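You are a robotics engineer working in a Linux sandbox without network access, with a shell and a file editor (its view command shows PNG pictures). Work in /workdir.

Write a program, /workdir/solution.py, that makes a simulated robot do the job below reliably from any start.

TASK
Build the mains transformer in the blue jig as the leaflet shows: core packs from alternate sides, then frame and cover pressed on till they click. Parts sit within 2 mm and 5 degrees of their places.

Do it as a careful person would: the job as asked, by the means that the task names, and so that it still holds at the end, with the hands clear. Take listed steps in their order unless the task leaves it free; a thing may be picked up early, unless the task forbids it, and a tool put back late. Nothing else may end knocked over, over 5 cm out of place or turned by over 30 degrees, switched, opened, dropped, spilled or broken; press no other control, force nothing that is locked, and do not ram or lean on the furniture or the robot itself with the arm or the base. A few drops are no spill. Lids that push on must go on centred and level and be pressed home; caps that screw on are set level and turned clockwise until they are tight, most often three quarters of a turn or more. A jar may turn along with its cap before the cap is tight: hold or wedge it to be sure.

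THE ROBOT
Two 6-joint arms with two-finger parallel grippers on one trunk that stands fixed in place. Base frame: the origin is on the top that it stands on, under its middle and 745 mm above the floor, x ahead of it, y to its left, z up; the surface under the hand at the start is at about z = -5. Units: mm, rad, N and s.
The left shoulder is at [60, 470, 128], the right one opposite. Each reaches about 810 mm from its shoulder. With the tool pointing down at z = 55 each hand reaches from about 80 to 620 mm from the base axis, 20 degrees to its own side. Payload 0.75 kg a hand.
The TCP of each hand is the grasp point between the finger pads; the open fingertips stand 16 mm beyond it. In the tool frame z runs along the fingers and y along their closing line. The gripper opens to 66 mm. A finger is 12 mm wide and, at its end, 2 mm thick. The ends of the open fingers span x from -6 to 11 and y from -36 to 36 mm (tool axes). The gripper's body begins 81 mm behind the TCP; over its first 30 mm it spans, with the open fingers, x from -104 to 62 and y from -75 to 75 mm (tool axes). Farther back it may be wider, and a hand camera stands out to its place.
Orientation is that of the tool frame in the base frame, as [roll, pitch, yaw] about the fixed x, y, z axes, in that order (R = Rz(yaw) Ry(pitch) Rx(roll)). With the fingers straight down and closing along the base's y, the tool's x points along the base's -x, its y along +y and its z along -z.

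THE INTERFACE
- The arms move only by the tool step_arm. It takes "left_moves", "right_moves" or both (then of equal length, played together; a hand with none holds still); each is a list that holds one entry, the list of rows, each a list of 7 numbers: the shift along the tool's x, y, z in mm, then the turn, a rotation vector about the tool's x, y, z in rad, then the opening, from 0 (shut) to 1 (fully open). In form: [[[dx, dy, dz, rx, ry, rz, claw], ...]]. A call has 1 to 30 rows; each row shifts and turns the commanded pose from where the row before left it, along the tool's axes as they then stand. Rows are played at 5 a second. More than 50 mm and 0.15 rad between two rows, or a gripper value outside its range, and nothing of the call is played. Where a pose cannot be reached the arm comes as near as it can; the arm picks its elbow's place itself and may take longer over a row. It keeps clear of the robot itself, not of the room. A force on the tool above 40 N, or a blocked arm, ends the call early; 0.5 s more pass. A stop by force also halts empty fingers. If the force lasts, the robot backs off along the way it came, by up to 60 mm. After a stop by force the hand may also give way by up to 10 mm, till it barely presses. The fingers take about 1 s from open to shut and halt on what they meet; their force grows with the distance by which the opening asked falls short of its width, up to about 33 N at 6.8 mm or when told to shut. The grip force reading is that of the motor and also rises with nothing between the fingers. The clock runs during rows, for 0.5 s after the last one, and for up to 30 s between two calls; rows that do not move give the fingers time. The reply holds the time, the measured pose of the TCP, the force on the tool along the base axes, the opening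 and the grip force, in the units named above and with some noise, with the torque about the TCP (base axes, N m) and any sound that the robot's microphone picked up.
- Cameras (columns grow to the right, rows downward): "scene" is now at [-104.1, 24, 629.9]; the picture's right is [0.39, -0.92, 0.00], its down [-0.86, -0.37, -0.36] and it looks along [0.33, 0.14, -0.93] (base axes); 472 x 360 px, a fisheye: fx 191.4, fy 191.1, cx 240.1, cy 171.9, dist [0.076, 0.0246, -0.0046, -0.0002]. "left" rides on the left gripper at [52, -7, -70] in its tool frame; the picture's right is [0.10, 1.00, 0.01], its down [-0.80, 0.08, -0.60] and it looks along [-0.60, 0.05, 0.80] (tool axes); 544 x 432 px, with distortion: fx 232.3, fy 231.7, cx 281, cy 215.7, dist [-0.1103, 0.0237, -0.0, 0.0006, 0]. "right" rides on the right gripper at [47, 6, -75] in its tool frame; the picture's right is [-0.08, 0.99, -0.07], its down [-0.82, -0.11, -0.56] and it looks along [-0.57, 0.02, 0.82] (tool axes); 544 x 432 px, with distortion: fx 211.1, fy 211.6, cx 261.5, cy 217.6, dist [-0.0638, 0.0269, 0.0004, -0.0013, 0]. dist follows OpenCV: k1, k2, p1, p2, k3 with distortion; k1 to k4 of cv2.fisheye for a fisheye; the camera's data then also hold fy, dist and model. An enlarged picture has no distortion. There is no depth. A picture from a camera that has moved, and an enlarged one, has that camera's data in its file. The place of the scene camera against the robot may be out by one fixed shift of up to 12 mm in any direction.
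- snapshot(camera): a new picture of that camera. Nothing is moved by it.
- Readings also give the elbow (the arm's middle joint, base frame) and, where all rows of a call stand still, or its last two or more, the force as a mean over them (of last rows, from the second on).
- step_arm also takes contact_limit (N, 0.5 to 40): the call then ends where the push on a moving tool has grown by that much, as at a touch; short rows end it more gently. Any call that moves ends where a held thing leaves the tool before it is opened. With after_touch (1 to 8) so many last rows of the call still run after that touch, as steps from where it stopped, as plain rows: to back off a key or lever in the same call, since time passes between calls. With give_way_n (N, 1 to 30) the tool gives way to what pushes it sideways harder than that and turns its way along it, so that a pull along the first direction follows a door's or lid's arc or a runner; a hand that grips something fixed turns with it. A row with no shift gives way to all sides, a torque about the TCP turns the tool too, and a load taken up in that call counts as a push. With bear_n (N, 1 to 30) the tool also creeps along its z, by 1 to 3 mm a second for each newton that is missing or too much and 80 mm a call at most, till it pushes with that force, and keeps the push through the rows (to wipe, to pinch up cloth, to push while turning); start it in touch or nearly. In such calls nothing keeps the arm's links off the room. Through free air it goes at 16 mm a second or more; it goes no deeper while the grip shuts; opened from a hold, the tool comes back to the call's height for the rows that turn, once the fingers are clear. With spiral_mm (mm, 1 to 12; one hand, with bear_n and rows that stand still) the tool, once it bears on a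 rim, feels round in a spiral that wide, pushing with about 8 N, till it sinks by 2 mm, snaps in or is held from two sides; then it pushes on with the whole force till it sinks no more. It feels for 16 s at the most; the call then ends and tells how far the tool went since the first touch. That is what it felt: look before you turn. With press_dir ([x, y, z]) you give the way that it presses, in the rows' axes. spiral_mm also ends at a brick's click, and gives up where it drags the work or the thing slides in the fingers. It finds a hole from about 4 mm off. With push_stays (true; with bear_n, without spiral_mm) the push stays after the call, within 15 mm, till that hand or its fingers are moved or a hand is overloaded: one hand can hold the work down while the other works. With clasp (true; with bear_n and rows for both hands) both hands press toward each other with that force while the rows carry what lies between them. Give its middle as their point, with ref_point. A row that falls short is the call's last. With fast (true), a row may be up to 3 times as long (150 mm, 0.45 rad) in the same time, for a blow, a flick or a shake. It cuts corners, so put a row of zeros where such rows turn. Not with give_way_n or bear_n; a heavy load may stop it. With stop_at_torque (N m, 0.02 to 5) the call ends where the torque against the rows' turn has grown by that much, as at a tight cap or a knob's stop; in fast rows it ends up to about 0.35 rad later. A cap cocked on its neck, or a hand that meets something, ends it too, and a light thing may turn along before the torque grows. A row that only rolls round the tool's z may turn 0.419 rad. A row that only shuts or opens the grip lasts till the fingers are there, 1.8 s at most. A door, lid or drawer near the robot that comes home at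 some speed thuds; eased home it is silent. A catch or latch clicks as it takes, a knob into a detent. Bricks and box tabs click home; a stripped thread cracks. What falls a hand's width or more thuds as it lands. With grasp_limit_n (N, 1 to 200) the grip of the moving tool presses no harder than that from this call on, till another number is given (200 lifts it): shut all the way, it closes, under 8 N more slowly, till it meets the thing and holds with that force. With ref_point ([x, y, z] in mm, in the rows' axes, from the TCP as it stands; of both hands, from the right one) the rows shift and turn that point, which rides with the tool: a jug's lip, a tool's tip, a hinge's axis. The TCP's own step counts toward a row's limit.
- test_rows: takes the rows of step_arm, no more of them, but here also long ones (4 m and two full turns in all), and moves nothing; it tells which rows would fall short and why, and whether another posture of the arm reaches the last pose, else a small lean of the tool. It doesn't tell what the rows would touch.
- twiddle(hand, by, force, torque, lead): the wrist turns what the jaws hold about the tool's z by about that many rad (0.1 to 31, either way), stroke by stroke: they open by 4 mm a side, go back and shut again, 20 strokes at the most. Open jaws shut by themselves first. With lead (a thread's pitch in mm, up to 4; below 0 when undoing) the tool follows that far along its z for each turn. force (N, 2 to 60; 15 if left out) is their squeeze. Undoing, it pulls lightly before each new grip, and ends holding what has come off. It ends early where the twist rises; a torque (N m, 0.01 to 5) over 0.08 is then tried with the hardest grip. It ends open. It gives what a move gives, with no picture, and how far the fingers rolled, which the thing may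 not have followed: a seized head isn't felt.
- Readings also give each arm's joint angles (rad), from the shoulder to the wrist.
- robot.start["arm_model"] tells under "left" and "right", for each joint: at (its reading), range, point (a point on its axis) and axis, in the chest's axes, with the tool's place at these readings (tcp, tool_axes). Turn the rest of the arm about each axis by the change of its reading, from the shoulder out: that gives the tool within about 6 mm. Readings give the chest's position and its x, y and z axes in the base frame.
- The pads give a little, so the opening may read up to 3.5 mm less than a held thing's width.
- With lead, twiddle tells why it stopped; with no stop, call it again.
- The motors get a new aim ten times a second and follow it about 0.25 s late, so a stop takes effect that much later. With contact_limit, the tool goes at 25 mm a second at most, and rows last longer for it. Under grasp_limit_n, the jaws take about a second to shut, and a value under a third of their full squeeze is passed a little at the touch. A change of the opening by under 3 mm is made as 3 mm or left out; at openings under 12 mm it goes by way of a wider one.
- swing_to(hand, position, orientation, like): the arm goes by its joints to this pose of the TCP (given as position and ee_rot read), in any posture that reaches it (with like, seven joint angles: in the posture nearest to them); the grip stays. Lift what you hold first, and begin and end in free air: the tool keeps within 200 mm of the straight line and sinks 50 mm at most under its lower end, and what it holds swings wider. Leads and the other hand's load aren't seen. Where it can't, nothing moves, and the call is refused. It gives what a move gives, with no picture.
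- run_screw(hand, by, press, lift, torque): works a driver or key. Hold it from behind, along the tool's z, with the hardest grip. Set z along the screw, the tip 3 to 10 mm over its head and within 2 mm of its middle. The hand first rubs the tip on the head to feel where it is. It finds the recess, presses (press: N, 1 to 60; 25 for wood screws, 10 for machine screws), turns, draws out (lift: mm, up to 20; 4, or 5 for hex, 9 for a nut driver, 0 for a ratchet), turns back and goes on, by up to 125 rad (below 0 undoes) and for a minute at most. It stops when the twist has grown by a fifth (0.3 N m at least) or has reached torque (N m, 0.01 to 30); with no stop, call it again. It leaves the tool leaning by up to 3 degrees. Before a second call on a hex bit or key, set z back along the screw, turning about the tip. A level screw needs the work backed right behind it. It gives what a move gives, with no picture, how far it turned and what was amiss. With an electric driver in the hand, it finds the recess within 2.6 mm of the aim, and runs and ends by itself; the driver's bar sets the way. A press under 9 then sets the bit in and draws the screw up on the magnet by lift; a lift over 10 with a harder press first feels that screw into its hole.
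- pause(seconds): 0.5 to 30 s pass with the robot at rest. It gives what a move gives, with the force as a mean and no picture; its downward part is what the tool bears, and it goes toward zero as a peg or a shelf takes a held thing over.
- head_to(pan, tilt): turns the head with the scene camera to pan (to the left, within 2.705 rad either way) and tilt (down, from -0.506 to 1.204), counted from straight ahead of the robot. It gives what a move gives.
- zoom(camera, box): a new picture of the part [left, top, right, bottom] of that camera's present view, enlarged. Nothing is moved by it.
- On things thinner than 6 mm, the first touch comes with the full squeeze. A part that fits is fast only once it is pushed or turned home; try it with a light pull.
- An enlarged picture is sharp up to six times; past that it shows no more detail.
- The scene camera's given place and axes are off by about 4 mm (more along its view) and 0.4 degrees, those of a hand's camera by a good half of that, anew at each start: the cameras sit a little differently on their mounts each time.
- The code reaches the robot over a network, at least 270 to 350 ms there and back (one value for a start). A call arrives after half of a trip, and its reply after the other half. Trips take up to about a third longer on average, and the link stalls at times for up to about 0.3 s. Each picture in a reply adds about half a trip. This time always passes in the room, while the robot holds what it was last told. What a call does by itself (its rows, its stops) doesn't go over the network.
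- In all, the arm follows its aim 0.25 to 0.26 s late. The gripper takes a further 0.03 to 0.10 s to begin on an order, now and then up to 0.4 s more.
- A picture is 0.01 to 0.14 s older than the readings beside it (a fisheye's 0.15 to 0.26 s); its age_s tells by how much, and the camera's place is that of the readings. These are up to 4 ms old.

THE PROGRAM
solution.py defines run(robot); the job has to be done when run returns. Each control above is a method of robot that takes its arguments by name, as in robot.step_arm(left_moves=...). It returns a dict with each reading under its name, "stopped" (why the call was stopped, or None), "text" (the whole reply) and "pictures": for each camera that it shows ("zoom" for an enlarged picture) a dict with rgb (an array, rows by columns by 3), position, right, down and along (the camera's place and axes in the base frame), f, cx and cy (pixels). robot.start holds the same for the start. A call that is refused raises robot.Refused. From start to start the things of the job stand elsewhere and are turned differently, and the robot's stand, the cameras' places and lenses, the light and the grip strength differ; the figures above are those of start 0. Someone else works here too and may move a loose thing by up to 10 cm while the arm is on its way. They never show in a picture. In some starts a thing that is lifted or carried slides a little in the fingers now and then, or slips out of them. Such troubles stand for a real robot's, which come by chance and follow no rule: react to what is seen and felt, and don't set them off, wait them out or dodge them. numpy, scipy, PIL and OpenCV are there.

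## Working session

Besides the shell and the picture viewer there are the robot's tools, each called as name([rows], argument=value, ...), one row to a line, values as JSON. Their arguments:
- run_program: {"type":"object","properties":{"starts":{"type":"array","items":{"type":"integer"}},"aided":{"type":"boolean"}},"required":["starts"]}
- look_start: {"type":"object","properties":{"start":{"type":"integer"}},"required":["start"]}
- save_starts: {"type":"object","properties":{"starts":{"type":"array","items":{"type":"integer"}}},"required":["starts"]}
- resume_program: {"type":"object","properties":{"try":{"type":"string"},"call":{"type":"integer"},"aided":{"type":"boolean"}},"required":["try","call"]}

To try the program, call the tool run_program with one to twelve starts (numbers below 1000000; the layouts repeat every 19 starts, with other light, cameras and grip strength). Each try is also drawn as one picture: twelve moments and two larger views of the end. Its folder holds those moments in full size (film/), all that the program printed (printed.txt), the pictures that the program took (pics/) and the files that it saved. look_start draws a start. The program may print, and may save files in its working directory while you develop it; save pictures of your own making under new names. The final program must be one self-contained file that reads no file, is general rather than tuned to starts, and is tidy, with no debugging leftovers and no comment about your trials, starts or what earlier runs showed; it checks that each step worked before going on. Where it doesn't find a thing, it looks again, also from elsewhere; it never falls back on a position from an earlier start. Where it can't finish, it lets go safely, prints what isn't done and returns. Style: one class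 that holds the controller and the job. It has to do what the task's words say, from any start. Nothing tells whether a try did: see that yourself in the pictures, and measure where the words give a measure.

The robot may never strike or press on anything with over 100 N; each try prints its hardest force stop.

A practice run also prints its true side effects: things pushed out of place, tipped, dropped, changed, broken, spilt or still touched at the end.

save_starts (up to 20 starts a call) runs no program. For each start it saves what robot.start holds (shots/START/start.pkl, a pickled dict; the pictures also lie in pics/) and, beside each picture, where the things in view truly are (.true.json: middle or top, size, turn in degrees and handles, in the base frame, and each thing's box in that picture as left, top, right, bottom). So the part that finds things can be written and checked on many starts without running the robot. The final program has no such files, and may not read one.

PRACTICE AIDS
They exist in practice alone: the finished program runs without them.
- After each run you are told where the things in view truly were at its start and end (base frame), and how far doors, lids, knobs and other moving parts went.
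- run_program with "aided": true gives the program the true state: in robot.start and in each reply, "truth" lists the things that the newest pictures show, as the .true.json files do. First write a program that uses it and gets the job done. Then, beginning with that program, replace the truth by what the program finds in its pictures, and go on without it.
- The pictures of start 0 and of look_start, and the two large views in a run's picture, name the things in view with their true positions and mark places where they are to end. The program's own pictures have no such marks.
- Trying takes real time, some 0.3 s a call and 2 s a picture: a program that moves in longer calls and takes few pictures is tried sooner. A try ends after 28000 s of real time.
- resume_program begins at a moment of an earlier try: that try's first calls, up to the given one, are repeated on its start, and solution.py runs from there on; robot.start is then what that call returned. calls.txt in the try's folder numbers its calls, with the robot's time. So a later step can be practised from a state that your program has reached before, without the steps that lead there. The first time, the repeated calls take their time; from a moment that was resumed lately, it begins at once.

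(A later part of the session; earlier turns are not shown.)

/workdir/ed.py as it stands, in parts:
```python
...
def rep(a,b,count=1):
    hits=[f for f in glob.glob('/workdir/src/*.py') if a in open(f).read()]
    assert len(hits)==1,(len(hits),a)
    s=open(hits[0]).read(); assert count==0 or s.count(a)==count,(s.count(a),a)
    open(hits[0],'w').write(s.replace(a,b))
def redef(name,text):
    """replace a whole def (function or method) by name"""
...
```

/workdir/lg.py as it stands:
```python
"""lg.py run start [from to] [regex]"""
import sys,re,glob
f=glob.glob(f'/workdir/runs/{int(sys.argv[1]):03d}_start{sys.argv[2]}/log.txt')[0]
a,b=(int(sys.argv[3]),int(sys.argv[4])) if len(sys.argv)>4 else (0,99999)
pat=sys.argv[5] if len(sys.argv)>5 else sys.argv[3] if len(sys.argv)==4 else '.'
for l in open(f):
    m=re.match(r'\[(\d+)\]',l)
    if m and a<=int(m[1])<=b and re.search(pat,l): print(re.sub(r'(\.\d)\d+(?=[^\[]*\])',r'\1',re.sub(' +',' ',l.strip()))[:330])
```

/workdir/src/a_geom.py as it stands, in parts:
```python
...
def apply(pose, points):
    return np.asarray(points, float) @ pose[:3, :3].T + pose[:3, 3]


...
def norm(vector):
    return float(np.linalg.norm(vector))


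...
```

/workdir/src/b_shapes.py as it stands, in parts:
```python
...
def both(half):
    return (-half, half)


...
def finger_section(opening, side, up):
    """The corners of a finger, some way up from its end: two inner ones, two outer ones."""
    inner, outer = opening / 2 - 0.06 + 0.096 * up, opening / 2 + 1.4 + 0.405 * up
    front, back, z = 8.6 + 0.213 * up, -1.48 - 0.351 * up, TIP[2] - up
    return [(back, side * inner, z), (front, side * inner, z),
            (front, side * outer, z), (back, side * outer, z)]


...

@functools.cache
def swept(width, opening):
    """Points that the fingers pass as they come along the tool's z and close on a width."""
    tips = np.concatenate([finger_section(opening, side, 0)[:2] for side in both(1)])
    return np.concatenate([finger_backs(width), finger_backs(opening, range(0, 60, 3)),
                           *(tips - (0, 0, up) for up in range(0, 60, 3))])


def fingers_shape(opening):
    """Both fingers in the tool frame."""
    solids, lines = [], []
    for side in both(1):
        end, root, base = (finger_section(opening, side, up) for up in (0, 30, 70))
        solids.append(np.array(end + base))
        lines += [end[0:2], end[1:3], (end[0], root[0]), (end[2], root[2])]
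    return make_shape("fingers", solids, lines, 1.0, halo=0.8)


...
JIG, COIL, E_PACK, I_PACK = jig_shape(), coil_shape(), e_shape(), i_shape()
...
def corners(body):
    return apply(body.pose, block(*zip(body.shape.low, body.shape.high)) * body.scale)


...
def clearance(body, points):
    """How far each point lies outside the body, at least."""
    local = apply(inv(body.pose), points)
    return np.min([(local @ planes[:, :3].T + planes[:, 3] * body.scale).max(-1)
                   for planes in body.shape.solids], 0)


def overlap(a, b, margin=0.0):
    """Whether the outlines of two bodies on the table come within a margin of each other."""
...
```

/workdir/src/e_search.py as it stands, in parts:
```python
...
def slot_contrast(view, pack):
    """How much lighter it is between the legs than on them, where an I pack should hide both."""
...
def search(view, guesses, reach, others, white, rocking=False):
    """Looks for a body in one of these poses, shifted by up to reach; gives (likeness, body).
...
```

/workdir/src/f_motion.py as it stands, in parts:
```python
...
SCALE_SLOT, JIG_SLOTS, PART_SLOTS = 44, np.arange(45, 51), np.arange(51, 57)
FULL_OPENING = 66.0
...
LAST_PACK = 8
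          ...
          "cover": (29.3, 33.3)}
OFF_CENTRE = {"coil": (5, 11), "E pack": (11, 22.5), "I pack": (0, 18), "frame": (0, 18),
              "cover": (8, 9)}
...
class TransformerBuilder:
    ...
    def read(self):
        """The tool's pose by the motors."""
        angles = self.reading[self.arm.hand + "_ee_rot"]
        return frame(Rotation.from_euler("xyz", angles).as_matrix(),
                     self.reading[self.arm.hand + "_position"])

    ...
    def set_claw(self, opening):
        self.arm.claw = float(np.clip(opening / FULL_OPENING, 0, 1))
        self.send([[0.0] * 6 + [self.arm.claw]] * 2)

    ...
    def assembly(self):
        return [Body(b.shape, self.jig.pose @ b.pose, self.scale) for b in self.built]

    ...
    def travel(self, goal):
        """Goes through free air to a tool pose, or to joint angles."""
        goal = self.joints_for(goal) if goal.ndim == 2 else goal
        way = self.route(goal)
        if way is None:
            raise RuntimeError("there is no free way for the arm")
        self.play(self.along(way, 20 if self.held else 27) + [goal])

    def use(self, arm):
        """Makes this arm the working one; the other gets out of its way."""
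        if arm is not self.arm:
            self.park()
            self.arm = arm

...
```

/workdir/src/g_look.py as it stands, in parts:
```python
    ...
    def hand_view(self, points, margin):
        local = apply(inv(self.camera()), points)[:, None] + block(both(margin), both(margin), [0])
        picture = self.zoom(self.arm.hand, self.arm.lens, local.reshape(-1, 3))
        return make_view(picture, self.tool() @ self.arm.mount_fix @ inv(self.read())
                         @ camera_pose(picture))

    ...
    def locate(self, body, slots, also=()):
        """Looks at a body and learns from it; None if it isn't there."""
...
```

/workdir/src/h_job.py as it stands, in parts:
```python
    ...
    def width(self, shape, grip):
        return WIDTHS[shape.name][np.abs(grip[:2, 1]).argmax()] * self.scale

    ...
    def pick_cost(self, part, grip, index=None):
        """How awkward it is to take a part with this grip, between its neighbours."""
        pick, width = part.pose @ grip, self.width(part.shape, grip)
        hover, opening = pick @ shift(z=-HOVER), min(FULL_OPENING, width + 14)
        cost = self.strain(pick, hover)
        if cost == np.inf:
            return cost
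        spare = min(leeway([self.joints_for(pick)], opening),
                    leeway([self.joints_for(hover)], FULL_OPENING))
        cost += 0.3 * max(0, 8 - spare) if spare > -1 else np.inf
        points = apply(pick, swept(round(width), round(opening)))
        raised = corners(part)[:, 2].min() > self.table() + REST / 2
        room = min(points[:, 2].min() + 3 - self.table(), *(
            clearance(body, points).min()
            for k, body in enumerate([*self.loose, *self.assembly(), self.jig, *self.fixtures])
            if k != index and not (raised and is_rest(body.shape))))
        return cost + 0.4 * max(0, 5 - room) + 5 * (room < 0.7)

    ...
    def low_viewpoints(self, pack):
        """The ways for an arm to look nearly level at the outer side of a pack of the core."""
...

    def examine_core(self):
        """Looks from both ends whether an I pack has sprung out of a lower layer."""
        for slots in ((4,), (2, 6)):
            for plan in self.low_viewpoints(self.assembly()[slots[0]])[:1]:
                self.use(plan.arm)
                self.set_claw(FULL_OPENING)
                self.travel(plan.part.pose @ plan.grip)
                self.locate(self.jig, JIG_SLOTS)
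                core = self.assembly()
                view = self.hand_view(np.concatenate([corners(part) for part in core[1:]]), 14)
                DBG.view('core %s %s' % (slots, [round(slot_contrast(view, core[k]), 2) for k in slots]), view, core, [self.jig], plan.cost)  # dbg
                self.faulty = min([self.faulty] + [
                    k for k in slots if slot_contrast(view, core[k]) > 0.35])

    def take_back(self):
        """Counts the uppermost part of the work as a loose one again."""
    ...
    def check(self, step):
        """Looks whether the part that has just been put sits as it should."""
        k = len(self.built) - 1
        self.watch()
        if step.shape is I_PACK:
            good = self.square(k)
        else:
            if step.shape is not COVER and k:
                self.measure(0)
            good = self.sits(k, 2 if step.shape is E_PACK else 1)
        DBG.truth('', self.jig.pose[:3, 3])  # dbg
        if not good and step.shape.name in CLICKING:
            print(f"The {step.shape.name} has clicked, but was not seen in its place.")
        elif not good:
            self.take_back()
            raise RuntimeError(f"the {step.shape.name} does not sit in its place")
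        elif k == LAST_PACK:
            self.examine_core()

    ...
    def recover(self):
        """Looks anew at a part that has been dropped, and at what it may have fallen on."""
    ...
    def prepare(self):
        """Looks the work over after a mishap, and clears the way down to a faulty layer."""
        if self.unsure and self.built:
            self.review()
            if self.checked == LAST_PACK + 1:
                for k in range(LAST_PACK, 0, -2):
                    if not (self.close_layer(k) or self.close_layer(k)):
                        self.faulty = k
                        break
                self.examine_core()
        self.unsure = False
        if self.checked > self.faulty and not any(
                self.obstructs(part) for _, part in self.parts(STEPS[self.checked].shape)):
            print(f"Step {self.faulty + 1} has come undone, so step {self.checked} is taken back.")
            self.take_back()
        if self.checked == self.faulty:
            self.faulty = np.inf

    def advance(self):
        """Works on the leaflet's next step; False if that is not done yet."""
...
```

```bash
cd /workdir && python lg.py 045 124 512 720 'plan|closed|MISHAP|found|berth|TRUE|match (I|E) pack|scan' | cut -c1-200 | head -90
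```

```text
[512] plan 3.771 right [ 73.5 -104.3 49.0] [ 1. -0. -0.] 54 [ 215. -175. -6.9]
[516] V163 match I pack 0.995 [-0.0 -0.3 0.0 0.0 -0.0 0.2]
[516] V164 match I pack 0.995 [-0.0 -0.0 -0. 0.0 -0. 0.0]
[516] V165 match I pack 0.869 [-0.2 -0.2 -0.2 -0.0 0. 0.1 ]
[520] V166 match I pack 0.947 [ 0.2 0.1 0.3 0.0 -0. 0.0]
[524] closed 55.400 56.502 32.900 [-0.3 -0.2 0.1]
[527] V167 match I pack 0.969 [-0.4 -0.4 -0.9 -0.2 0.5 0.1 ]
[527] berth 2.257 [ 215. -175. -2.7] [0. 0. 1.]
[539] plan 3.475 right [ 90.9 -87.9 49.4 ] [ 1. -0. -0.] 53 [ 75. -245. -6.9]
[543] V168 match E pack 0.930 [ 0.4 0.1 -0.7 -0.0 0.1 0.0]
[547] V169 match E pack 0.901 [-0.4 -0.1 0.8 -0.3 0.1 -0.0]
[550] closed 55.700 56.502 32.700 [-0.5 0.2 -0.2]
[554] V170 match E pack 0.908 [-0. 0.0 0.5 -0.2 0.2 -0.5]
[554] berth 2.460 [ 75. -245. -2.7] [0. 0. 1.]
[567] plan 1.259 right [101.0 -77.9 41.0] [-1. 0. -0.] 23 None
[571] V171 match I pack 0.764 [ 2.5 5.8 10.7 -0.0 0.1 0.0]
[571] V172 match I pack 0.777 [ 0.1 0.0 0.4 -0.0 0.0 0.0]
[571] V173 match I pack 0.773 [ 0.3 0.2 -0.4 -0.3 0.3 0.0]
[575] V174 match I pack 0.624 [ 0.8 1.8 -2.0 -0.1 0.0 -0.0]
[585] closed 0.000 56.490 25.800 [-0.1 -0.5 0.7]
[585] MISHAP the fingers did not close on the I pack
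[587] plan 0.320 right [103.7 -71.5 48.9 ] [-0.9 0. -0.2 ] 20 None
[591] V175 match I pack 0.702 [ 2.9 2.2 3.2 -0.6 0.6 -0.1]
[591] V176 match I pack 0.697 [ 0.0 -0.0 0.0 -0.2 0.2 0.0]
[591] V177 match I pack 0.650 [ 0.3 0.3 -0.7 0. 0.0 0.8]
[595] V178 match I pack 0.500 [ 0.5 1.1 -3.3 -0.6 0.6 -0.0]
[599] V179 scan 0.813
[604] V180 scan 0.959
[609] V181 scan 0.785
[609] found I pack 0.707 [ 91.0 -123.3 69.6] -136.085 [0.0 0.4 0.9 ]
[609] plan 4.442 right [ 92.2 -124.7 65.9 ] [-0. -1. 0.1] 46 [ 285. -105. -6.9]
[613] V182 match I pack 0.317 [-14.4 18.6 -12.9 -1.3 0.6 0.7]
[617] V183 scan 0.892
[621] V184 scan 0.955
[626] V185 scan 0.857
[626] found I pack 0.857 [ 32.8 -85.0 29.9] -150.132 [0.0 0.6 0.7]
[626] plan 13.040 right [ 33.9 -87.4 26.7] [-0. -0.8 0.5] 24 [ 285. -105. -6.9]
[630] V186 match I pack 0.401 [27.3 -7.7 7.5 -7.7 1.7 1.8]
[634] V187 scan 0.691
[638] V188 scan 0.775
[644] V189 scan 0.914
[644] found I pack 0.914 [103.4 -71.3 45.6] 39.953 [0.0 0.1 0.9]
[644] plan 4.830 right [103.2 -70.9 41.4] [ 0.9 -0. -0.3 ] 53 [ 285. -105. -6.9]
[648] V190 match I pack 0.854 [ 1.2 -3.8 -1.9 -1.5 2.0 0. ]
[652] V191 scan 0.697
[656] V192 scan 0.962
[661] V193 scan 0.853
[661] found I pack 0.853 [ 70.9 -26.1 14.4] -105.609 [-0.0 0.6 0.7]
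[661] plan 13.442 right [ 73.8 -26.5 11.4] [-0. -0.5 0.8] 16 [ 72.0 107.9 21.3]
[665] V194 match I pack 0.315 [ 20.1 -21.8 0.8 -4.6 6.4 1.4]
[669] V195 scan 0.475
[672] V196 scan 0.953
[678] V197 scan 0.838
[678] found I pack 0.719 [100.2 -78.3 59.7] 44.775 [0.0 0.5 0.8]
[678] plan 9.732 right [ 98.8 -76.6 56.2] [ 0. 0.6 -0.7] 51 [ 285. -105. -6.9]
[682] V198 match I pack 0.787 [-16.3 5.5 -0.5 -3.6 3.4 0.9]
[686] V199 scan 0.517
[691] V200 scan 0.961
[696] V201 scan 0.803
[696] found I pack 0.803 [ 28.8 -65.9 17.1] -136.710 [0.1 0.6 0.7]
[696] plan 20.930 right [ 30.2 -68.4 14.0] [-0. -0.6 0.7] 10 [ 72.0 107.9 21.3]
[700] V202 match I pack 0.308 [ 6.6 -0.5 4.9 8.4 -4.2 -2.8]
[704] V203 scan 0.460
[709] V204 scan 0.562
[714] V205 scan 0.861
[714] found I pack 0.677 [ -40.6 -186.4 -3.0] 45.329 [ 0. -0. 1.]
[714] plan 0.483 right [ 215.4 -174.2 -6.7] [-0.9 0. 0.2 ] 28 None
[718] V206 match I pack 0.929 [ 0.6 -1.5 0.2 0.4 0.3 -0.2]
[718] V207 match I pack 0.927 [ 0.0 -0.0 -0.0 0.1 0.1 -0. ]
[718] V208 match I pack 0.752 [-0.0 -0.0 -0.2 0.0 0.0 1.2]
```

```bash
cd /workdir && grep -h ' core (' runs/045_start*/log.txt | sed 's/np.float64//g' | awk '{$1="";$2="";print}' | tr '\n' ';' | cut -c1-1500; echo; cat > dev/isup.py <<'EOF'
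import glob,re,sys,numpy as np
rows=[]
for f in sorted(glob.glob('/workdir/runs/04[1245]_start*/log.txt')+glob.glob('/workdir/runs/03[36]_start*/log.txt')):
    L=open(f).read().splitlines()
    seq=None
    for i,l in enumerate(L):
        if ' plan ' in l: seq=[]; pl=l
        m=re.search(r'match (I pack|E pack|coil|frame|cover) ([\d.-]+) \[([^\]]*)\]',l)
        if m and seq is not None: seq.append((m[1],float(m[2]),np.array(m[3].split(),float)))
        if ' closed ' in l and seq:
            a=l.split(); ok=abs(float(a[2])+1-float(a[3]))<4
            nxt=[re.search(r'match (I pack|E pack|coil|frame|cover) ([\d.-]+)',x) for x in L[i+1:i+3]]
            nxt=[float(x[2]) for x in nxt if x]
            rows.append((seq[0][0],f.split('/')[-2],a[0],seq[0][1],seq[-1][1],np.linalg.norm(seq[-1][2][:3]),ok,max(nxt,default=0),float(pl.split()[2])))
            seq=None
for name in ('I pack','E pack','coil','frame','cover'):
    R=[r for r in rows if r[0]==name]
    print(name,len(R),'hover pct',np.percentile([r[3] for r in R if r[6]],[0,1,3,10,50]).round(2),'close',np.percentile([r[4] for r in R if r[6]],[0,1,3,10,50]).round(2),'move',np.percentile([r[5] for r in R if r[6]],[50,90,99,100]).round(2))
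    for r in R:
        if not r[6] or (name=='I pack' and min(r[3],r[4])<0.8): print('  ',r[1],r[2],'%.2f %.2f %.1f %s held %.2f cost %.1f'%r[3:])
EOF
python dev/isup.py
```

```text
  core (4,) [(0.04)] 1.150;  core (2, 6) [(0.01), (0.49)] 1.433;  core (4,) [(0.04)] 1.150;  core (2, 6) [(0.0), (0.51)] 1.436;  core (4,) [(0.04)] 1.150;  core (2, 6) [(-0.01), (-0.03)] 1.439;  core (4,) [(0.03)] 1.273;  core (2, 6) [(0.7), (0.0)] 1.350;  core (4,) [(0.04)] 1.310;  core (2, 6) [(0.53), (0.0)] 1.475;  core (4,) [(0.04)] 1.151;  core (2, 6) [(0.0), (0.38)] 1.395;  core (4,) [(0.49)] 1.275;  core (2, 6) [(0.01), (0.03)] 1.472;  core (4,) [(0.02)] 1.149;  core (2, 6) [(0.06), (0.69)] 1.364;  core (4,) [(0.05)] 1.360;  core (2, 6) [(0.02), (0.38)] 1.354;  core (4,) [(0.6)] 1.275;  core (2, 6) [(0.03), (0.0)] 1.360;  core (4,) [(0.0)] 1.272;  core (2, 6) [(0.03), (0.0)] 1.360;  core (4,) [(-0.02)] 1.272;  core (2, 6) [(0.0), (0.0)] 1.360;  core (4,) [(0.02)] 1.472;  core (2, 6) [(0.01), (0.55)] 1.479;  core (4,) [(0.49)] 1.475;  core (2, 6) [(0.02), (0.0)] 1.498;  core (4,) [(0.06)] 1.288;  core (2, 6) [(0.54), (0.01)] 1.475;  core (4,) [(-0.01)] 1.358;  core (2, 6) [(0.61), (0.02)] 1.475;

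I pack 359 hover pct [0.58 0.66 0.71 0.84 0.91] close [0.56 0.63 0.76 0.88 0.94] move [0.71 1.52 3.2  3.9 ]
   033_start36 [421] 0.78 0.91 1.3 True held 0.99 cost 0.9
   036_start36 [445] 0.70 0.93 3.7 True held 0.98 cost 0.9
   042_start70 [873] 0.69 0.67 3.1 True held 0.65 cost 3.1
   042_start70 [894] 0.62 0.74 0.7 True held 0.74 cost 0.1
   042_start70 [990] 0.87 0.78 1.7 True held 0.93 cost 4.2
   042_start70 [1016] 0.79 0.92 0.5 True held 0.97 cost 0.1
   042_start70 [1082] 0.74 0.62 1.9 False held 0.00 cost 6.0
   042_start70 [1109] 0.65 0.72 8.2 False held 0.00 cost 4.1
   042_start70 [1168] 0.70 0.86 0.7 True held 0.98 cost 0.1
   042_start70 [1237] 0.72 0.89 2.4 True held 0.95 cost 6.9
   042_start70 [1418] 0.74 0.91 2.3 True held 0.93 cost 6.9
   042_start70 [1476] 0.72 0.93 2.1 True held 0.95 cost 1.3
   042_start70 [1536] 0.71 0.93 2.2 True held 0.95 cost 1.3
   042_start70 [1595] 0.80 0.66 1.2 True held 0.62 cost 6.9
   042_start71 [594] 0.77 0.94 0.5 True held 0.95 cost 7.5
   042_start73 [537] 0.78 0.92 2.0 True held 0.96 cost 2.6
   042_start75 [680] 0.80 0.81 3.6 True held 0.93 cost 4.8
   042_start77 [503] 0.67 0.55 2.7 False held 0.00 cost 6.9
   042_start77 [672] 0.79 0.88 2.2 True held 0.95 cost 4.8
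   042_start78 [657] 0.78 0.88 1.5 True held 0.99 cost 0.2
   045_start124 [585] 0.76 0.62 2.9 False held 0.00 cost 1.3
   045_start124 [1058] 0.73 0.81 1.3 False held 0.00 cost 1.6
   045_start124 [1072] 0.78 0.64 4.9 False held 0.00 cost 1.1
   045_start125 [863] 0.68 0.59 2.8 True held 0.74 cost 2.8
   045_start125 [1010] 0.75 0.77 2.8 False held 0.00 cost 5.3
   045_start125 [1046] 0.67 0.61 1.1 False held 0.00 cost 5.0
   045_start127 [605] 0.77 0.85 3.3 True held 0.00 cost 1.9
   045_start128 [792] 0.61 0.73 2.6 True held 0.79 cost 0.3
   045_start128 [827] 0.68 0.62 1.8 False held 0.00 cost 0.1
   045_start128 [1047] 0.58 0.58 2.4 True held 0.51 cost 0.2
   045_start131 [660] 0.72 0.67 2.3 False held 0.00 cost 1.3
   045_start131 [672] 0.67 0.74 2.4 False held 0.00 cost 1.6
   045_start131 [703] 0.80 0.71 2.0 False held 0.00 cost 0.8
   045_start131 [719] 0.84 0.68 1.3 True held 0.81 cost 3.8
   045_start131 [1574] 0.68 0.56 0.9 True held 0.69 cost 0.4
   045_start132 [586] 0.75 0.87 0.4 True held 0.96 cost 1.7
   045_start133 [994] 0.65 0.61 3.0 True held 0.93 cost 1.5
   045_start134 [767] 0.68 0.68 0.8 True held 0.70 cost 0.6
   045_start135 [1144] 0.67 0.72 1.9 True held 0.81 cost 0.4
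E pack 349 hover pct [0.73 0.76 0.77 0.8  0.87] close [0.63 0.83 0.86 0.88 0.91] move [0.43 0.83 1.2  1.73]
   044_start113 [318] 0.88 0.92 0.3 False held 0.00 cost 0.0
coil 93 hover pct [0.7  0.73 0.75 0.82 0.91] close [0.75 0.82 0.85 0.87 0.9 ] move [0.7  1.26 2.67 3.89]
frame 77 hover pct [0.73 0.74 0.8  0.83 0.92] close [0.67 0.71 0.78 0.83 0.87] move [1.06 1.57 1.93 2.05]
   042_start67 [883] 0.85 0.85 0.5 False held 0.00 cost 26.0
   042_start67 [897] 0.86 0.82 0.4 False held 0.00 cost 26.2
   042_start67 [910] 0.86 0.69 0.9 False held 0.00 cost 36.0
   042_start67 [924] 0.85 0.81 0.2 False held 0.00 cost 36.1
   042_start67 [980] 0.87 0.82 0.2 False held 0.00 cost 26.7
cover 71 hover pct [0.78 0.83 0.89 0.96 0.99] close [0.75 0.79 0.9  0.95 0.98] move [0.49 1.21 5.82 6.79]
   036_start30 [836] 0.98 0.98 0.4 False held 0.00 cost 2.1
```

```bash
cd /workdir && cat src/c_vision.py | sed -n 1,211p
```

```text
# ------------------------------------------------------------------ vision

BINS = 12


def project(picture, points):
    """Pixels of points given in the camera's own frame, with its distortion."""
    x, y, z = np.moveaxis(np.asarray(points, float), -1, 0)
    k = picture.get("dist")
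    if picture.get("model") == "fisheye":
        radius = np.hypot(x, y) + 1e-9
        angle = np.arctan2(radius, z)
        gain = angle * np.polyval([*k[::-1], 1], angle ** 2) / radius
    else:
        gain = 1 / np.maximum(z, 1.0)
        if k is not None:
            square = np.minimum((x * x + y * y) * gain ** 2, 4)
            gain = gain * (1 + k[0] * square + k[1] * square ** 2)
    return np.stack([picture["f"] * gain * x + picture["cx"],
                     picture.get("fy", picture["f"]) * gain * y + picture["cy"]], -1)


def camera_pose(picture):
    u, _, v = np.linalg.svd(np.array([picture[k] for k in ("right", "down", "along")]).T)
    return frame(u @ v, picture["position"])


def make_view(picture, pose):
    """A picture without distortion, and the pose of its camera."""
    tone = np.log(picture["rgb"].astype(np.float32) + 25)
    grey = tone.mean(2, keepdims=True)
    return View(picture, pose, picture["f"], np.array(tone.shape[1::-1]),
                cv2.GaussianBlur(grey + 1.6 * (tone - grey), (0, 0), 0.8), {})


def pixels(view, points):
    return project(view.picture, apply(inv(view.pose), points))


def depth(view, points):
    return (points - view.pose[:3, 3]) @ view.pose[:3, 2]


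def density(view, body):
    """Pixels to a mm at the body."""
    return view.f / max(depth(view, middle(body)), 40)


def inside(view, uv, border=3):
    return ((uv > border) & (uv < view.size - 1 - border)).all(-1)


def colours(view, points):
    uv = pixels(view, points)
    uv = np.round(uv[inside(view, uv, 0)]).astype(int)
    return view.picture["rgb"][uv[:, 1], uv[:, 0]].astype(float)


def across(view, points, tangents):
    """Pixels, unit normals in the picture, and pixels to a mm along each edge."""
    uv = pixels(view, points)
    along = pixels(view, points + 0.1 * tangents) - uv
    length = norms(along) + 1e-9
    return uv, along[:, ::-1] * [-1, 1] / length[:, None], 10 * length


def outline(view, body, others=(), clip=True, apart=0.0):
    """Points and tangents of the body's edges that the camera can see past the others.

    Creases that run within apart (pixels) of a contour are left out.
    """
    eye = view.pose[:3, 3]
    points, tangents, keep = edges(body, eye)
    sight = (points - eye) / norms(points - eye)[:, None]
    keep &= (depth(view, points) > 15) & (inside(view, pixels(view, points)) | (not clip))
    keep &= np.abs((sight * tangents).sum(1)) < 0.97
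    for other, grow in [(body, -0.05)] + [(b, b.shape.halo) for b in others]:
        keep[keep] = ~hides(other, eye, points[keep], grow)
    points, tangents, sight = points[keep], tangents[keep], sight[keep]
    if not (apart and len(points)):
        return points, tangents
    crease = hides(body, eye, points + 0.8 * sight, -0.02)
    uv, normals, stretch = across(view, points, tangents)
    to = uv[~crease] - uv[crease][:, None]
    normal = normals[crease][:, None]
    beside = ((np.abs((normals[~crease] * normal).sum(2)) > 0.95)
              & (np.abs((to * normal).sum(2)) < apart)
              & (np.abs((to[..., ::-1] * normal) @ [1, -1]) < 1.5 * stretch[crease, None] + 1))
    crease[crease] = beside.any(1)
    return points[~crease], tangents[~crease]


def crossings(view, uv, normals, stretch, reach):
    """Offsets (pixels) and strengths (0 to 1) of the picture's edges along each normal."""
    steps = np.arange(-reach - 2, reach + 3, dtype=np.float32)
    along = normals[:, ::-1] * [1, -1] * np.clip(0.45 * stretch, 0.8, 3.5)[:, None]
    profile = 0
    for tap in range(-2, 3):
        grid = (uv + tap * along)[:, None] + steps[:, None] * normals[:, None]
        profile = profile + cv2.remap(view.tone, grid.astype(np.float32), None,
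                                      cv2.INTER_LINEAR, borderMode=cv2.BORDER_REPLICATE)
    slope = norms(profile[:, 2:] - profile[:, :-2]) / 10
    base = cv2.morphologyEx(slope, cv2.MORPH_OPEN, np.ones((1, 9), np.uint8))[:, 1:-1]
    before, here, after = slope[:, :-2], slope[:, 1:-1], slope[:, 2:]
    peak = (here > before) & (here >= after)
    rise = (here - 0.7 * base) ** 2
    offsets = peak * 0.5 * (after - before) / (np.abs(2 * here - before - after) + 1e-9)
    return steps[2:-2] + offsets, peak * rise / (rise + 0.012 ** 2)


def edge_maps(view, shrink):
    """For each direction, how strongly an edge of it passes each coarse pixel."""
    if shrink not in view.maps:
        tone = cv2.GaussianBlur(view.tone, (0, 0), 1.0 if shrink > 2 else 0.6)
        gx, gy = cv2.Sobel(tone, cv2.CV_32F, 1, 0) / 8, cv2.Sobel(tone, cv2.CV_32F, 0, 1) / 8
        xx, yy, xy = (gx * gx).sum(2), (gy * gy).sum(2), (gx * gy).sum(2)
        slope, angle = np.sqrt(xx + yy), 0.5 * np.arctan2(2 * xy, xx - yy)
        rows, cols = np.indices(slope.shape, np.float32)
        near, far = [[cv2.remap(slope, cols + d * np.cos(angle), rows + d * np.sin(angle),
                                cv2.INTER_LINEAR, borderMode=cv2.BORDER_REPLICATE)
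                      for d in both(step)] for step in (1.6, 4.0)]
        rise = np.maximum(slope - np.minimum(*far), 0) ** 2
        strength = (slope >= np.maximum(*near)) * rise / (rise + 0.008 ** 2)
        width, height = view.size // shrink
        maps = []
        for way in np.arange(BINS, dtype=np.float32) * np.float32(np.pi / BINS):
            thin = strength * np.exp(9 * (np.cos(2 * (angle - way)) - 1))
            thick = cv2.dilate(thin, np.ones((shrink | 1, shrink | 1), np.uint8))
            small = cv2.resize(thick[:height * shrink, :width * shrink], (width, height),
                               interpolation=cv2.INTER_AREA)
            maps.append(cv2.GaussianBlur(small, (0, 0), 0.7))
        view.maps[shrink] = np.array(maps)
    return view.maps[shrink]


def orange_flattened(view):
    """The view with nothing but the outlines of orange things."""
    warmth = np.clip(view.tone[..., :1] - view.tone[..., 2:], 0.3, 0.9)
    return view._replace(tone=warmth.repeat(3, 2), maps=view.maps.setdefault("orange", {}))


def sweep(view, guesses, others, reach, keep=3, cell=1.0, apart=3.0, least=0.0):
    """Slides each guess across the picture by up to reach (mm); gives the best bodies."""
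    view = orange_flattened(view) if guesses[0].shape is COVER else view
    fine = density(view, guesses[0])
    shrink = int(np.clip(round(fine * cell), 1, 8))
    span = int(np.ceil(reach * fine / shrink))
    maps = np.pad(edge_maps(view, shrink), ((0, 0), (2 * span, 2 * span), (2 * span, 2 * span)))
    found = []
    for body in guesses:
        points, tangents = outline(view, body, others, clip=False)
        if len(points) < 8:
            continue
        pick = slice(None, None, max(1, len(points) // 120))
        uv, normals, _ = across(view, points[pick], tangents[pick])
        ways = np.round(np.arctan2(normals[:, 1], normals[:, 0]) * BINS / np.pi).astype(int) % BINS
        total = np.zeros((2 * span + 1, 2 * span + 1), np.float32)
        for (col, row), way in zip(np.floor((uv + 0.5) / shrink).astype(int) + span, ways):
            if 0 <= col < maps.shape[2] - 2 * span and 0 <= row < maps.shape[1] - 2 * span:
                total += maps[way, row:row + 2 * span + 1, col:col + 2 * span + 1]
        stride = view.pose[:3, :2] * shrink * depth(view, points).mean() / view.f
        for _ in range(2):
            row, col = np.unravel_index(total.argmax(), total.shape)
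            found.append((total[row, col] / len(uv),
                          moved(body, frame(at=stride @ [col - span, row - span]))))
            total[max(row - 2, 0):row + 3, max(col - 2, 0):col + 3] = 0
    best = []
    for score, body in sorted(found, key=lambda item: -item[0]):
        if len(best) == keep or score < least:
            break
        if all(np.abs(corners(body) - corners(b)).max() > apart for b in best):
            best.append(body)
    return best


def spread(place, height, tilt, yaw, scale=1e-5):
    """The covariance of a pose (three shifts, three turns) and of its scale."""
    return np.diag(np.square([place, place, height, tilt, tilt, yaw, scale]))


def fit(view, body, others, doubt, prior=None, reach=2.0):
    """Fits a body to the edges in a view; doubt is the covariance of the prior pose."""
    prior = body if prior is None else placed(body, prior)
    stiffness = np.linalg.inv(doubt)
    for wide, narrow in ((reach, reach / 2), (reach / 2, reach / 5), (reach / 5, 0)):
        points, tangents = outline(view, body, others, apart=2.5 + 1.5 * wide * density(view, body))
        if len(points) < 8:
            return Fit(body, 0.0, stiffness)
        uv, normals, stretch = across(view, points, tangents)
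        local = apply(inv(view.pose), points)
        fine = view.f / local[:, 2]
        slant = -(normals * local[:, :2]).sum(1) / local[:, 2]
        pull = (np.c_[normals, slant] * fine[:, None]) @ view.pose[:3, :3].T
        lever = points - body.pose[:3, 3]
        rates = np.c_[pull, np.cross(lever, pull), (lever * pull).sum(1)]
        offsets, strengths = crossings(view, uv, normals, stretch,
                                       int(np.clip(2.2 * wide * np.median(fine), 6, 60)))
        share = np.clip(stretch / fine, 0.2, 1)
        strayed = np.r_[gap(prior.pose, body.pose), np.log(body.scale / prior.scale)]
        step = np.zeros(7)
        for blur in np.linspace(wide, narrow, 8):
            sigma = np.hypot(0.7, (0.6 * blur + 0.12) * fine)
            miss = offsets - (rates @ step)[:, None]
            likely = strengths * np.exp(-0.5 * (miss / sigma[:, None]) ** 2)
            mass = likely.sum(1)
            weight = share * mass / (mass + 0.25) / sigma ** 2
            information = (rates.T * weight) @ rates
            drive = rates.T @ (weight * (likely * miss).sum(1) / (mass + 1e-9))
            step += np.linalg.solve(information + stiffness, drive - stiffness @ (strayed + step))
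        body = Body(body.shape, nudged(body.pose, step), body.scale * np.exp(step[6]))
    return Fit(body, np.average(likely.max(1), weights=share), information)
```

```bash
cd /workdir && cat src/e_search.py; cat src/d_arm.py
```

```text
# ------------------------------------------------------------------ search

UPRIGHT, LYING, LEANING = range(3)
FACES = [frame(), turn(x=np.pi / 2), turn(y=np.pi / 2), turn(x=np.pi),
         turn(x=-np.pi / 2), turn(y=-np.pi / 2)]


def table_plan(picture, xs, ys, height):
    """The points of a level grid, and the logarithm of the picture's colour at each."""
    grid = block(xs, ys, [height])
    uv = project(picture, apply(inv(camera_pose(picture)), grid)).reshape(len(xs), -1, 2)
    rgb = cv2.remap(picture["rgb"], uv.astype(np.float32), None, cv2.INTER_LINEAR)
    return grid, np.log(rgb + 12.0)


def blue_slabs(picture, white, height, count=4):
    """Poses of the blue patches that come nearest to the jig in size."""
    line = np.arange(-700, 700, 5.0)
    grid, tone = table_plan(picture, line, line, height)
    red, green, blue = np.moveaxis(tone - white, 2, 0)
    blue = np.clip(np.minimum(blue - red, 2.5 * (blue - green)) * 6 - 0.9, 0, 1).astype(np.float32)
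    blue[hides(POLE, picture["position"], grid).reshape(blue.shape)] = 0
    around, yaws = block(*[np.arange(-26, 27) * 5] * 2, [0]), np.arange(0, 180, 4) * DEG
    scores = []
    for yaw in yaws:
        out = (np.abs(apply(turn(z=-yaw), around)[:, :2]) - JIG.high[:2]).max(1).reshape(53, 53)
        inner, outer = out < 0, (out > 0) & (out < 25)
        scores.append(cv2.filter2D(blue, -1, inner / inner.sum() - outer / outer.sum()).ravel())
    best, which, slabs = np.max(scores, 0), np.argmax(scores, 0), []
    for _ in range(count):
        k = best.argmax()
        slabs.append(flat(*grid[k], yaws[which[k]]))
        best[norms(grid - grid[k]) < 100] = -1
    return slabs


def match_leaflet(picture, table, towards):
    """How well the leaflet's print matches where it does best, facing a point, and its body."""
    spots = block(np.linspace(-208, 208, 27), np.linspace(6, 308, 21), [0])
    ink = np.zeros(len(spots))
    for x0, x1, y0, y1, dark in ((20, 175, 10, 80, 1), (78, 118, 22, 68, 0.4),
                                 (-178, -50, 15, 52, 1), (-210, -120, 217, 248, 1),
                                 (-212, 105, 286, 308, 0.4), (-105, 205, 200, 223, 0.4),
                                 (-208, 100, 103, 128, 0.4), (-135, -100, 52, 85, 0.6)):
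        ink[((spots > (x0, y0, -1)) & (spots < (x1, y1, 1))).all(1)] = dark
    spots, back = apply(BOARD, spots), inv(camera_pose(picture)) @ shift(z=table)
    grey = -np.sqrt(picture["rgb"][..., :2].mean(2, dtype=np.float32))

    def match(places, yaw, scale, blurred, pick):
        local = (apply(back @ turn(z=yaw), spots[pick] * scale)
                 + (places @ back[:3, :2].T)[:, None])
        seen = cv2.remap(blurred, project(picture, local).astype(np.float32), None,
                         cv2.INTER_LINEAR)
        seen, want = seen - seen.mean(1, keepdims=True), ink[pick] - ink[pick].mean()
        scores = seen @ want / (norm(want) * np.sqrt((seen ** 2 + 0.5).sum(1)))
        return scores.max(), *places[scores.argmax()], yaw, scale

    places = block(np.arange(-500, 700, 20), np.arange(-700, 700, 20), [0])[:, :2]
    facing = np.asarray(towards[:2]) - places
    coarse, fine = (cv2.GaussianBlur(grey, (0, 0), blur) for blur in (2.5, 1.2))
    found = []
    for yaw in np.arange(0, 360, 6) * DEG:
        faces = facing @ (np.sin(yaw), -np.cos(yaw)) > 0.3 * norms(facing)
        found.append(match(places[faces], yaw, 1.0, coarse, slice(None, None, 4)))
    found = sorted(found)[-6:]
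    for step in (6, 4, 2):
        near = block(*[np.arange(-3, 4) * step] * 2, [0])[:, :2]
        found = [max(match(near + (x, y), yaw + k * step * DEG / 3, scale + m * step / 150,
                           fine, slice(None)) for k in range(-2, 3) for m in (-1, 0, 1))
                 for _, x, y, yaw, scale in found]
    score, x, y, yaw, scale = max(found)
    return score, Body(LEAFLET, flat(x, y, table, yaw), scale)


def hues(rgb, white):
    """For each hue that the parts have, which of the colours are of it."""
    tone = np.log(rgb + 12) - white
    warm, red, light = tone[:, 0] - tone[:, 2], tone[:, 0] - tone[:, 1], tone.mean(1)
    neutral = (np.abs(warm) < 0.3) & (np.abs(red) < 0.2)
    return {"wood": warm > 0.3,
            "yellow": (warm > 0.3) & (red < 0.4 * warm),
            "orange": (warm > 0.5) & (red > 0.3 * warm),
            "pale": (np.abs(warm - 0.2) < 0.4) & (np.abs(red) < 0.25) & (light > -0.7),
            "grey": neutral & (light > -1.7),
            "shaded": neutral & (light > -1.9),
            "dark": neutral & (light < -0.3)}


def hue_share(view, body, others, white):
    """The share of the body's plainly visible patches that have their hue."""
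    sway = both(0.1 * depth(view, middle(body)))
    eyes = [(body, eye) for eye in apply(view.pose, block(sway, sway, [0]))]
    for hue, points in body.shape.patches.items():
        points = apply(body.pose, points * body.scale)
        for other, eye in eyes + [(other, view.pose[:3, 3]) for other in others]:
            points = points[~hides(other, eye, points, -0.3)]
        rgb = colours(view, points)
        if len(rgb) > 2:
            light = np.log(rgb + 12).mean(1)
            even = (np.abs(light - np.median(light)) < 0.2) | (hue not in ("grey", "shaded"))
            return np.mean(hues(rgb, white)[hue] & even)
    return 0.0


def ends_swapped(view, body, others):
    """Whether a coil or a cover shows its other end than it should; None if no end shows.

    The foot of a coil is wrapped in yellow tape, and that of a cover is hollow.
    """
    if body.shape is not COIL and body.shape is not COVER:
        return None
    eye, height = view.pose[:3, 3], body.shape.high[2]
    sight = apply(inv(body.pose), eye) / body.scale
    on_top = sight[2] > height / 2
    x, y = (3, 8) if body.shape is COIL else (12, 14)
    points = apply(body.pose, body.scale * block(
        np.linspace(-x, x, 13), np.linspace(-y, y, 15), [height * on_top]))
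    for other in others:
        points = points[~hides(other, eye, points, 1)]
    points = points[inside(view, pixels(view, points), 0)]
    if abs(sight[2] - height / 2) - height / 2 < 0.3 * norm(sight) or len(points) < 90:
        return None
    red, _, blue = np.log(colours(view, points) + 12).T
    if body.shape is COIL:
        return (np.median(red - blue) > 0.6) == on_top
    terms = np.c_[apply(inv(body.pose), points)[:, :2], np.ones(len(points))]
    return (np.std(red - terms @ np.linalg.lstsq(terms, red, rcond=None)[0]) > 0.06) == on_top


def on_rest(view, pack, white):
    """Whether the wood of a rest shows right beside a pack."""
    xs, ys, _ = np.linspace(pack.shape.low - 6, pack.shape.high + 6, 16).T
    return hues(colours(view, apply(pack.pose, block(xs, ys, [0]))), white)["wood"].sum() > 5


def slot_contrast(view, pack):
    """How much lighter it is between the legs than on them, where an I pack should hide both."""
    def light(ys):
        points = apply(pack.pose, block([5], ys, np.linspace(1, 4, 7)) * pack.scale)
        rgb = colours(view, points)
        return np.median(np.log(rgb[:, 0] + 12)) if len(rgb) else np.nan

    between_legs = np.linspace(11, 16, 6)
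    return light(np.r_[between_legs, -between_legs]) - light(np.r_[-24:-20, -6:7, 21:25])


def likeness(view, body, others):
    """How much the picture shows this body's edges, of every direction."""
    points, tangents = outline(view, body, others, apart=2.5)
    if len(points) < 25:
        return 0.0
    offsets, strengths = crossings(view, *across(view, points, tangents), 6)
    width = np.hypot(0.9, 0.3 * density(view, body))
    hits = (strengths * np.exp(-0.5 * (offsets / width) ** 2)).max(1)
    along = np.abs(tangents @ body.pose[:3, :3]) > 0.9
    level = [hits[along[:, k]].mean() for k in range(3)
             if abs(body.pose[2, k]) < 0.7 and along[:, k].sum() > 3]
    return (hits.mean() + min(level, default=0)) / 2


def grounded(view, body, height):
    """The body, slid along the line of sight until its lowest point is at this height."""
    sight = middle(body) - view.pose[:3, 3]
    return moved(body, frame(at=sight * (height - corners(body)[:, 2].min()) / sight[2]))


def search(view, guesses, reach, others, white, rocking=False):
    """Looks for a body in one of these poses, shifted by up to reach; gives (likeness, body).

    A rocking body may lean otherwise than guessed, and lie higher or lower.
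    """
    height = corners(guesses[0])[:, 2].min()
    rocks = block(*[(-0.12, 0, 0.12) if rocking else [0]] * 2, np.arange(-2, 3) * 2.5 * DEG)
    doubt = spread(10, 8 if rocking else 2, 0.1 if rocking else 0.005, 0.1,
                   0.03 if is_rest(guesses[0].shape) else 1e-5)
    rivals = 7 if rocking or guesses[0].shape is I_PACK else 3
    for rough in sweep(view, guesses, (), reach, rivals, 1.7, 8, 0.18):
        nearby = [grounded(view, rocked(rough, rock), height + more)
                  for rock in rocks for more in ((-3, 5, 13) if rocking else [0])]
        for guess in sweep(view, nearby, others, 5, 1, 0.8):
            seen = fit(view, guess, others, doubt, reach=max(1.5, 2 / density(view, guess))).body
            shown = len(outline(view, seen, others)[0]) / (
                len(outline(view, seen, clip=False)[0]) + 1)
            colour = 0.3 + 0.7 * hue_share(view, seen, others, white)
            yield (likeness(view, seen, others) * colour * min(1, 0.3 + shown),
                   seen if rocking else grounded(view, levelled(seen), height))


def table_colour(rgb):
    """The logarithm of the table's colour in a picture that shows much of it."""
    rgb = rgb[::4, ::4].reshape(-1, 3).astype(float)
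    order = np.argsort(rgb.min(1))
    return np.log(np.median(rgb[order[len(order) * 6 // 10:len(order) * 9 // 10]], 0) + 12)


def attitudes(shape, disorder):
    """The ways in which a shape may be turned.

    By rising disorder: upright, level on any face that looks different, leaning on something.
    """
    faces = FACES[:4 if disorder > UPRIGHT and not (is_pack(shape) or is_rest(shape)) else 1]
    tilts = [frame()]
    if disorder == LEANING and shape is I_PACK:
        tilts += [turn(x=angle) for angle in (0.25, 0.5, 0.75, 1.0)]
    elif disorder == LEANING:
        tilts += [turn(angle * np.cos(way), angle * np.sin(way))
                  for angle in (0.3, 0.55, 0.8)[:3 if shape is E_PACK else 2]
                  for way in np.arange(0, 360, 45) * DEG]
    poses = [tilt @ face for tilt in tilts for face in faces]
    return [turn(z=yaw * DEG) @ pose for pose in poses for yaw in np.arange(
        0, 180 if shape is not E_PACK and abs(pose[2, 2]) > 0.99 else 360, 7.5)]
# --------------------------------------------------------------- kinematics

UPPER_ARM, FOREARM, HAND = np.array([59.55, 0, 300.0]), 300.0, 199.8
JOINT_LOW = np.array([-3.0, -1.78, 0.42, -3.0, 0.05, -3.0])
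JOINT_HIGH = np.array([3.0, 1.2, 3.06, 3.0, 2.16, 3.0])
PARKED = np.array([0, -0.3, 1.6, 0, 1.84, 0])
STIFFNESS = np.array([60, 140, 170, 50, 80, 15]) * 1e3
SCATTER = np.array([1.7, 2.7, 3.5, 1.5, 2.5, 2.5]) * 1e-3
BREAKAWAY = np.array([1.5, 1, 1, 2.3, 2.5, 4]) * 1e-3
DOWN = turn(y=np.pi)

# Spheres (link, x, y, z, radius) that cover the arm; link 6 is the tool.
SPHERES = np.array(
    [(1, 0, 0, z, 48) for z in (100, 160, 220, 280)]
    + [(2, 0, 0, z, 45) for z in (0, 60, 120, 180, 240, 300)]
    + [(6, -88, 0, -118, 29), (6, -55, 0, -125, 20), (6, 52, 0, -78, 17), (6, 30, 0, -92, 17)]
    + [(6, -5, 0, z, 38) for z in (-120, -160)]
    + [(6, 0, y, -95, 22) for y in (-53, -28, 0, 28, 53)]
    + [(6, x, y, -65, 14) for x in both(11) for y in both(46)])


def links(shoulder, q):
    """Poses of the six links, each at its joint, and of the tool."""
    steps = (flat(*shoulder, q[0]), turn(y=q[1]), frame(at=UPPER_ARM) @ turn(y=q[2]),
             turn(z=q[3]), shift(z=FOREARM) @ turn(y=q[4]), turn(z=q[5]), shift(z=HAND))
    return np.array(list(itertools.accumulate(steps, np.matmul)))


def forward(shoulder, q):
    return links(shoulder, q)[-1]


def jacobian(shoulder, q, point=None):
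    """How a point that rides with the tool shifts and turns with each joint."""
    poses = links(shoulder, q)
    axes = poses[range(6), :3, (2, 1, 1, 2, 1, 2)]
    point = poses[6, :3, 3] if point is None else point
    return np.c_[np.cross(axes, point - poses[:6, :3, 3]), axes].T


def inverse(shoulder, tool):
    """Joint angles with the elbow up; the arm is stretched where it is too short."""
    x, y, z = tool[:3, 3] - HAND * tool[:3, 2] - shoulder
    upper, far = norm(UPPER_ARM), norm((x, y, z))
    cosine = np.clip((far ** 2 - upper ** 2 - FOREARM ** 2) / (2 * upper * FOREARM), -1, 1)
    bend, kink = np.arccos(cosine), np.arctan2(UPPER_ARM[0], UPPER_ARM[2])
    lift = np.arctan2(FOREARM * np.sin(bend), upper + FOREARM * cosine)
    q = [np.arctan2(y, x), np.arctan2(np.hypot(x, y), z) - lift - kink, bend + kink]
    w = (turn(z=q[0]) @ turn(y=q[1] + q[2]))[:3, :3].T @ tool[:3, :3]
    return np.array(q + [np.arctan2(w[1, 2], w[0, 2]), np.arccos(np.clip(w[2, 2], -1, 1)),
                         np.arctan2(w[2, 1], -w[2, 0])])


def droop(q):
    """How far the arm's own weight pulls the joints off their command."""
    fore = FOREARM * np.sin(q[1] + q[2])
    whole = fore + UPPER_ARM @ (np.cos(q[1]), 0, np.sin(q[1]))
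    return np.array([0, 0.048 * whole - 3, 0.024 * fore + 3, 0, 0, 0]) * 1e-3


def drag(q):
    """How far friction holds the moving joints behind their command."""
    return np.array([5.5, 3.9, 3.5, 2.7, 2, 5]) * 1e-3 + 0.45 * droop(q)


def tips_at(spot, pitch):
    """The tool pose that has the fingers' ends on a spot, closing along its y."""
    return spot @ shift(z=3.5 * abs(np.sin(pitch))) @ DOWN @ turn(y=pitch) @ frame(at=-TIP)


def leeway(path, opening):
    """How far the fingers keep from the zone about the arm's foot that the robot guards."""
    backs = finger_backs(opening)
    return clearance(GUARDED, [apply(forward((0, 0, 0), q), backs) for q in path]).min()


def within_range(q, margin=0.0):
    return bool(((q > JOINT_LOW + margin) & (q < JOINT_HIGH - margin)).all())
```

```bash
cd /workdir && cat ed.py && cp -r src old/src10 && python - <<'EOF'
from ed import *
rep('''OFF_CENTRE = {"coil": (5, 11), "E pack": (11, 22.5), "I pack": (0, 18),''','''OFF_CENTRE = {"coil": (5, 11), "E pack": (11, 22.5), "I pack": (3, 18),''')
rep('''def fingers_shape(opening):''','''@functools.cache
def nipped(width):
    """Points just inside the fingers' pads when they hold a width."""
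    ends = np.array([finger_section(width - 4, side, up)[:2] for side in both(1) for up in range(12)])
    return np.r_[ends[:, 0], ends[:, 1], ends.mean(1)]


def fingers_shape(opening):''')
rep('''        if cost == np.inf:
            return cost
        spare =''','''        if cost == np.inf or any(clearance(body, apply(pick, nipped(round(width)))).min() < 0.3
                                 for body in self.assembly() if overlap(part, body, 30)):
            return np.inf
        spare =''')
redef('examine_core','''    def examine_core(self):
        """Looks from both ends whether an I pack has sprung out of a lower layer."""
        covered = range(2, len(self.built) - 2, 2)
        for slots in filter(None, (covered[::2], covered[1::2])):
            for plan in self.low_viewpoints(self.assembly()[slots[0]])[:1]:
                self.use(plan.arm)
                self.set_claw(FULL_OPENING)
                self.travel(plan.part.pose @ plan.grip)
                self.locate(self.jig, JIG_SLOTS)
                core = self.assembly()
                view = self.hand_view(np.concatenate([corners(part) for part in core[1:]]), 14)
                DBG.view('core %s %s' % (list(slots), [int(100 * slot_contrast(view, core[k])) for k in slots]), view, core, [self.jig], plan.cost)  # dbg
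                self.faulty = min([self.faulty] + [
                    k for k in slots if slot_contrast(view, core[k]) > 0.22])
''')
rep('''        elif k == LAST_PACK:
            self.examine_core()''','''        elif step.shape is I_PACK:
            self.examine_core()''')
rep('''        if self.checked == self.faulty:
            self.faulty = np.inf
''','''        if self.checked == self.faulty:
            self.faulty, self.lost = np.inf, self.loose.pop()
            self.recover()
''')
EOF
grep -n "def locate" -A24 src/g_look.py | head -30; python - <<'EOF'
import glob,re,numpy as np
v=[]
for f in sorted(glob.glob('/workdir/runs/04[14]_start*/log.txt')+glob.glob('/workdir/runs/03[136]_start*/log.txt')):
    last=None
    for l in open(f):
        m=re.search(r'match (I pack|E pack|coil|frame|cover) ([\d.-]+)',l)
        if m: last=(m[1],float(m[2]))
        if ' closed ' in l and last[0]=='I pack': v.append(last[1])
print(np.sort(v)[:15],len(v))
EOF
```

```text
import glob
def rep(a,b,count=1):
    hits=[f for f in glob.glob('/workdir/src/*.py') if a in open(f).read()]
    assert len(hits)==1,(len(hits),a)
    s=open(hits[0]).read(); assert count==0 or s.count(a)==count,(s.count(a),a)
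    open(hits[0],'w').write(s.replace(a,b))
def redef(name,text):
    """replace a whole def (function or method) by name"""
    import re
    hits=[(f,m) for f in glob.glob('/workdir/src/*.py') for m in re.finditer(r'^( {0,4})def %s\('%name,open(f).read(),re.M)]
    assert len(hits)==1,(len(hits),name)
    f,m=hits[0]; s=open(f).read(); n=len(m[1])
    e=re.search(r'\n\n+ {0,%d}\S'%n,s[m.end():]); end=m.end()+e.start() if e else len(s.rstrip('\n'))
    t=text.strip('\n')
    open(f,'w').write(s[:m.start()]+t+s[end:] if t else s[:m.start()].rstrip('\n')+s[end:])
114:    def locate(self, body, slots, also=()):
115-        """Looks at a body and learns from it; None if it isn't there."""
116-        self.steady()
117-        if not (self.arm.calibrated or self.held):
118-            self.calibrate_camera()
119-        travelled = norm(gap(self.arm.looked_from, self.read()) * [1, 1, 1, 150, 150, 150])
120-        keep = np.exp(-(travelled + 3) / 150)
121-        self.forget(self.arm.slots[16:], ARM_DOUBT[16:], keep)
122-        self.arm.errors[16:] *= keep
123-        self.arm.looked_from = self.read()
124-        body = body._replace(scale=self.scale)
125-        rates, doubt = self.sensitivity(body, slots), spread(0.5, 0.5, 0.004, 0.006)
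126-        doubt[:6, :6] += 1.5 * rates @ self.doubt @ rates.T
127-        margin = 6 + 2.5 * np.sqrt(np.diag(doubt)[:2].max())
128-        self.view = self.hand_view(np.concatenate([corners(b) for b in (body, *also)]), margin)
129-        found = self.match(self.view, body, doubt)
130-        if found.support < 0.55 or (body.shape is I_PACK and hue_share(
131-                self.view, found.body, self.in_the_way(body),
132-                table_colour(self.view.picture["rgb"])) < 0.25):
133-            return None
134-        return self.learn(body, slots, found)
135-
136-    def viewpoints(self, point, heights, margin):
137-        """Joint angles with some room at which the camera sees a point between the fingers."""
138-        eye, poses = (self.arm.mount_fix @ self.arm.mount)[:3, 3], []
[0.6   0.807 0.812 0.842 0.855 0.856 0.868 0.868 0.873 0.874 0.876 0.876
 0.877 0.878 0.879] 204
```

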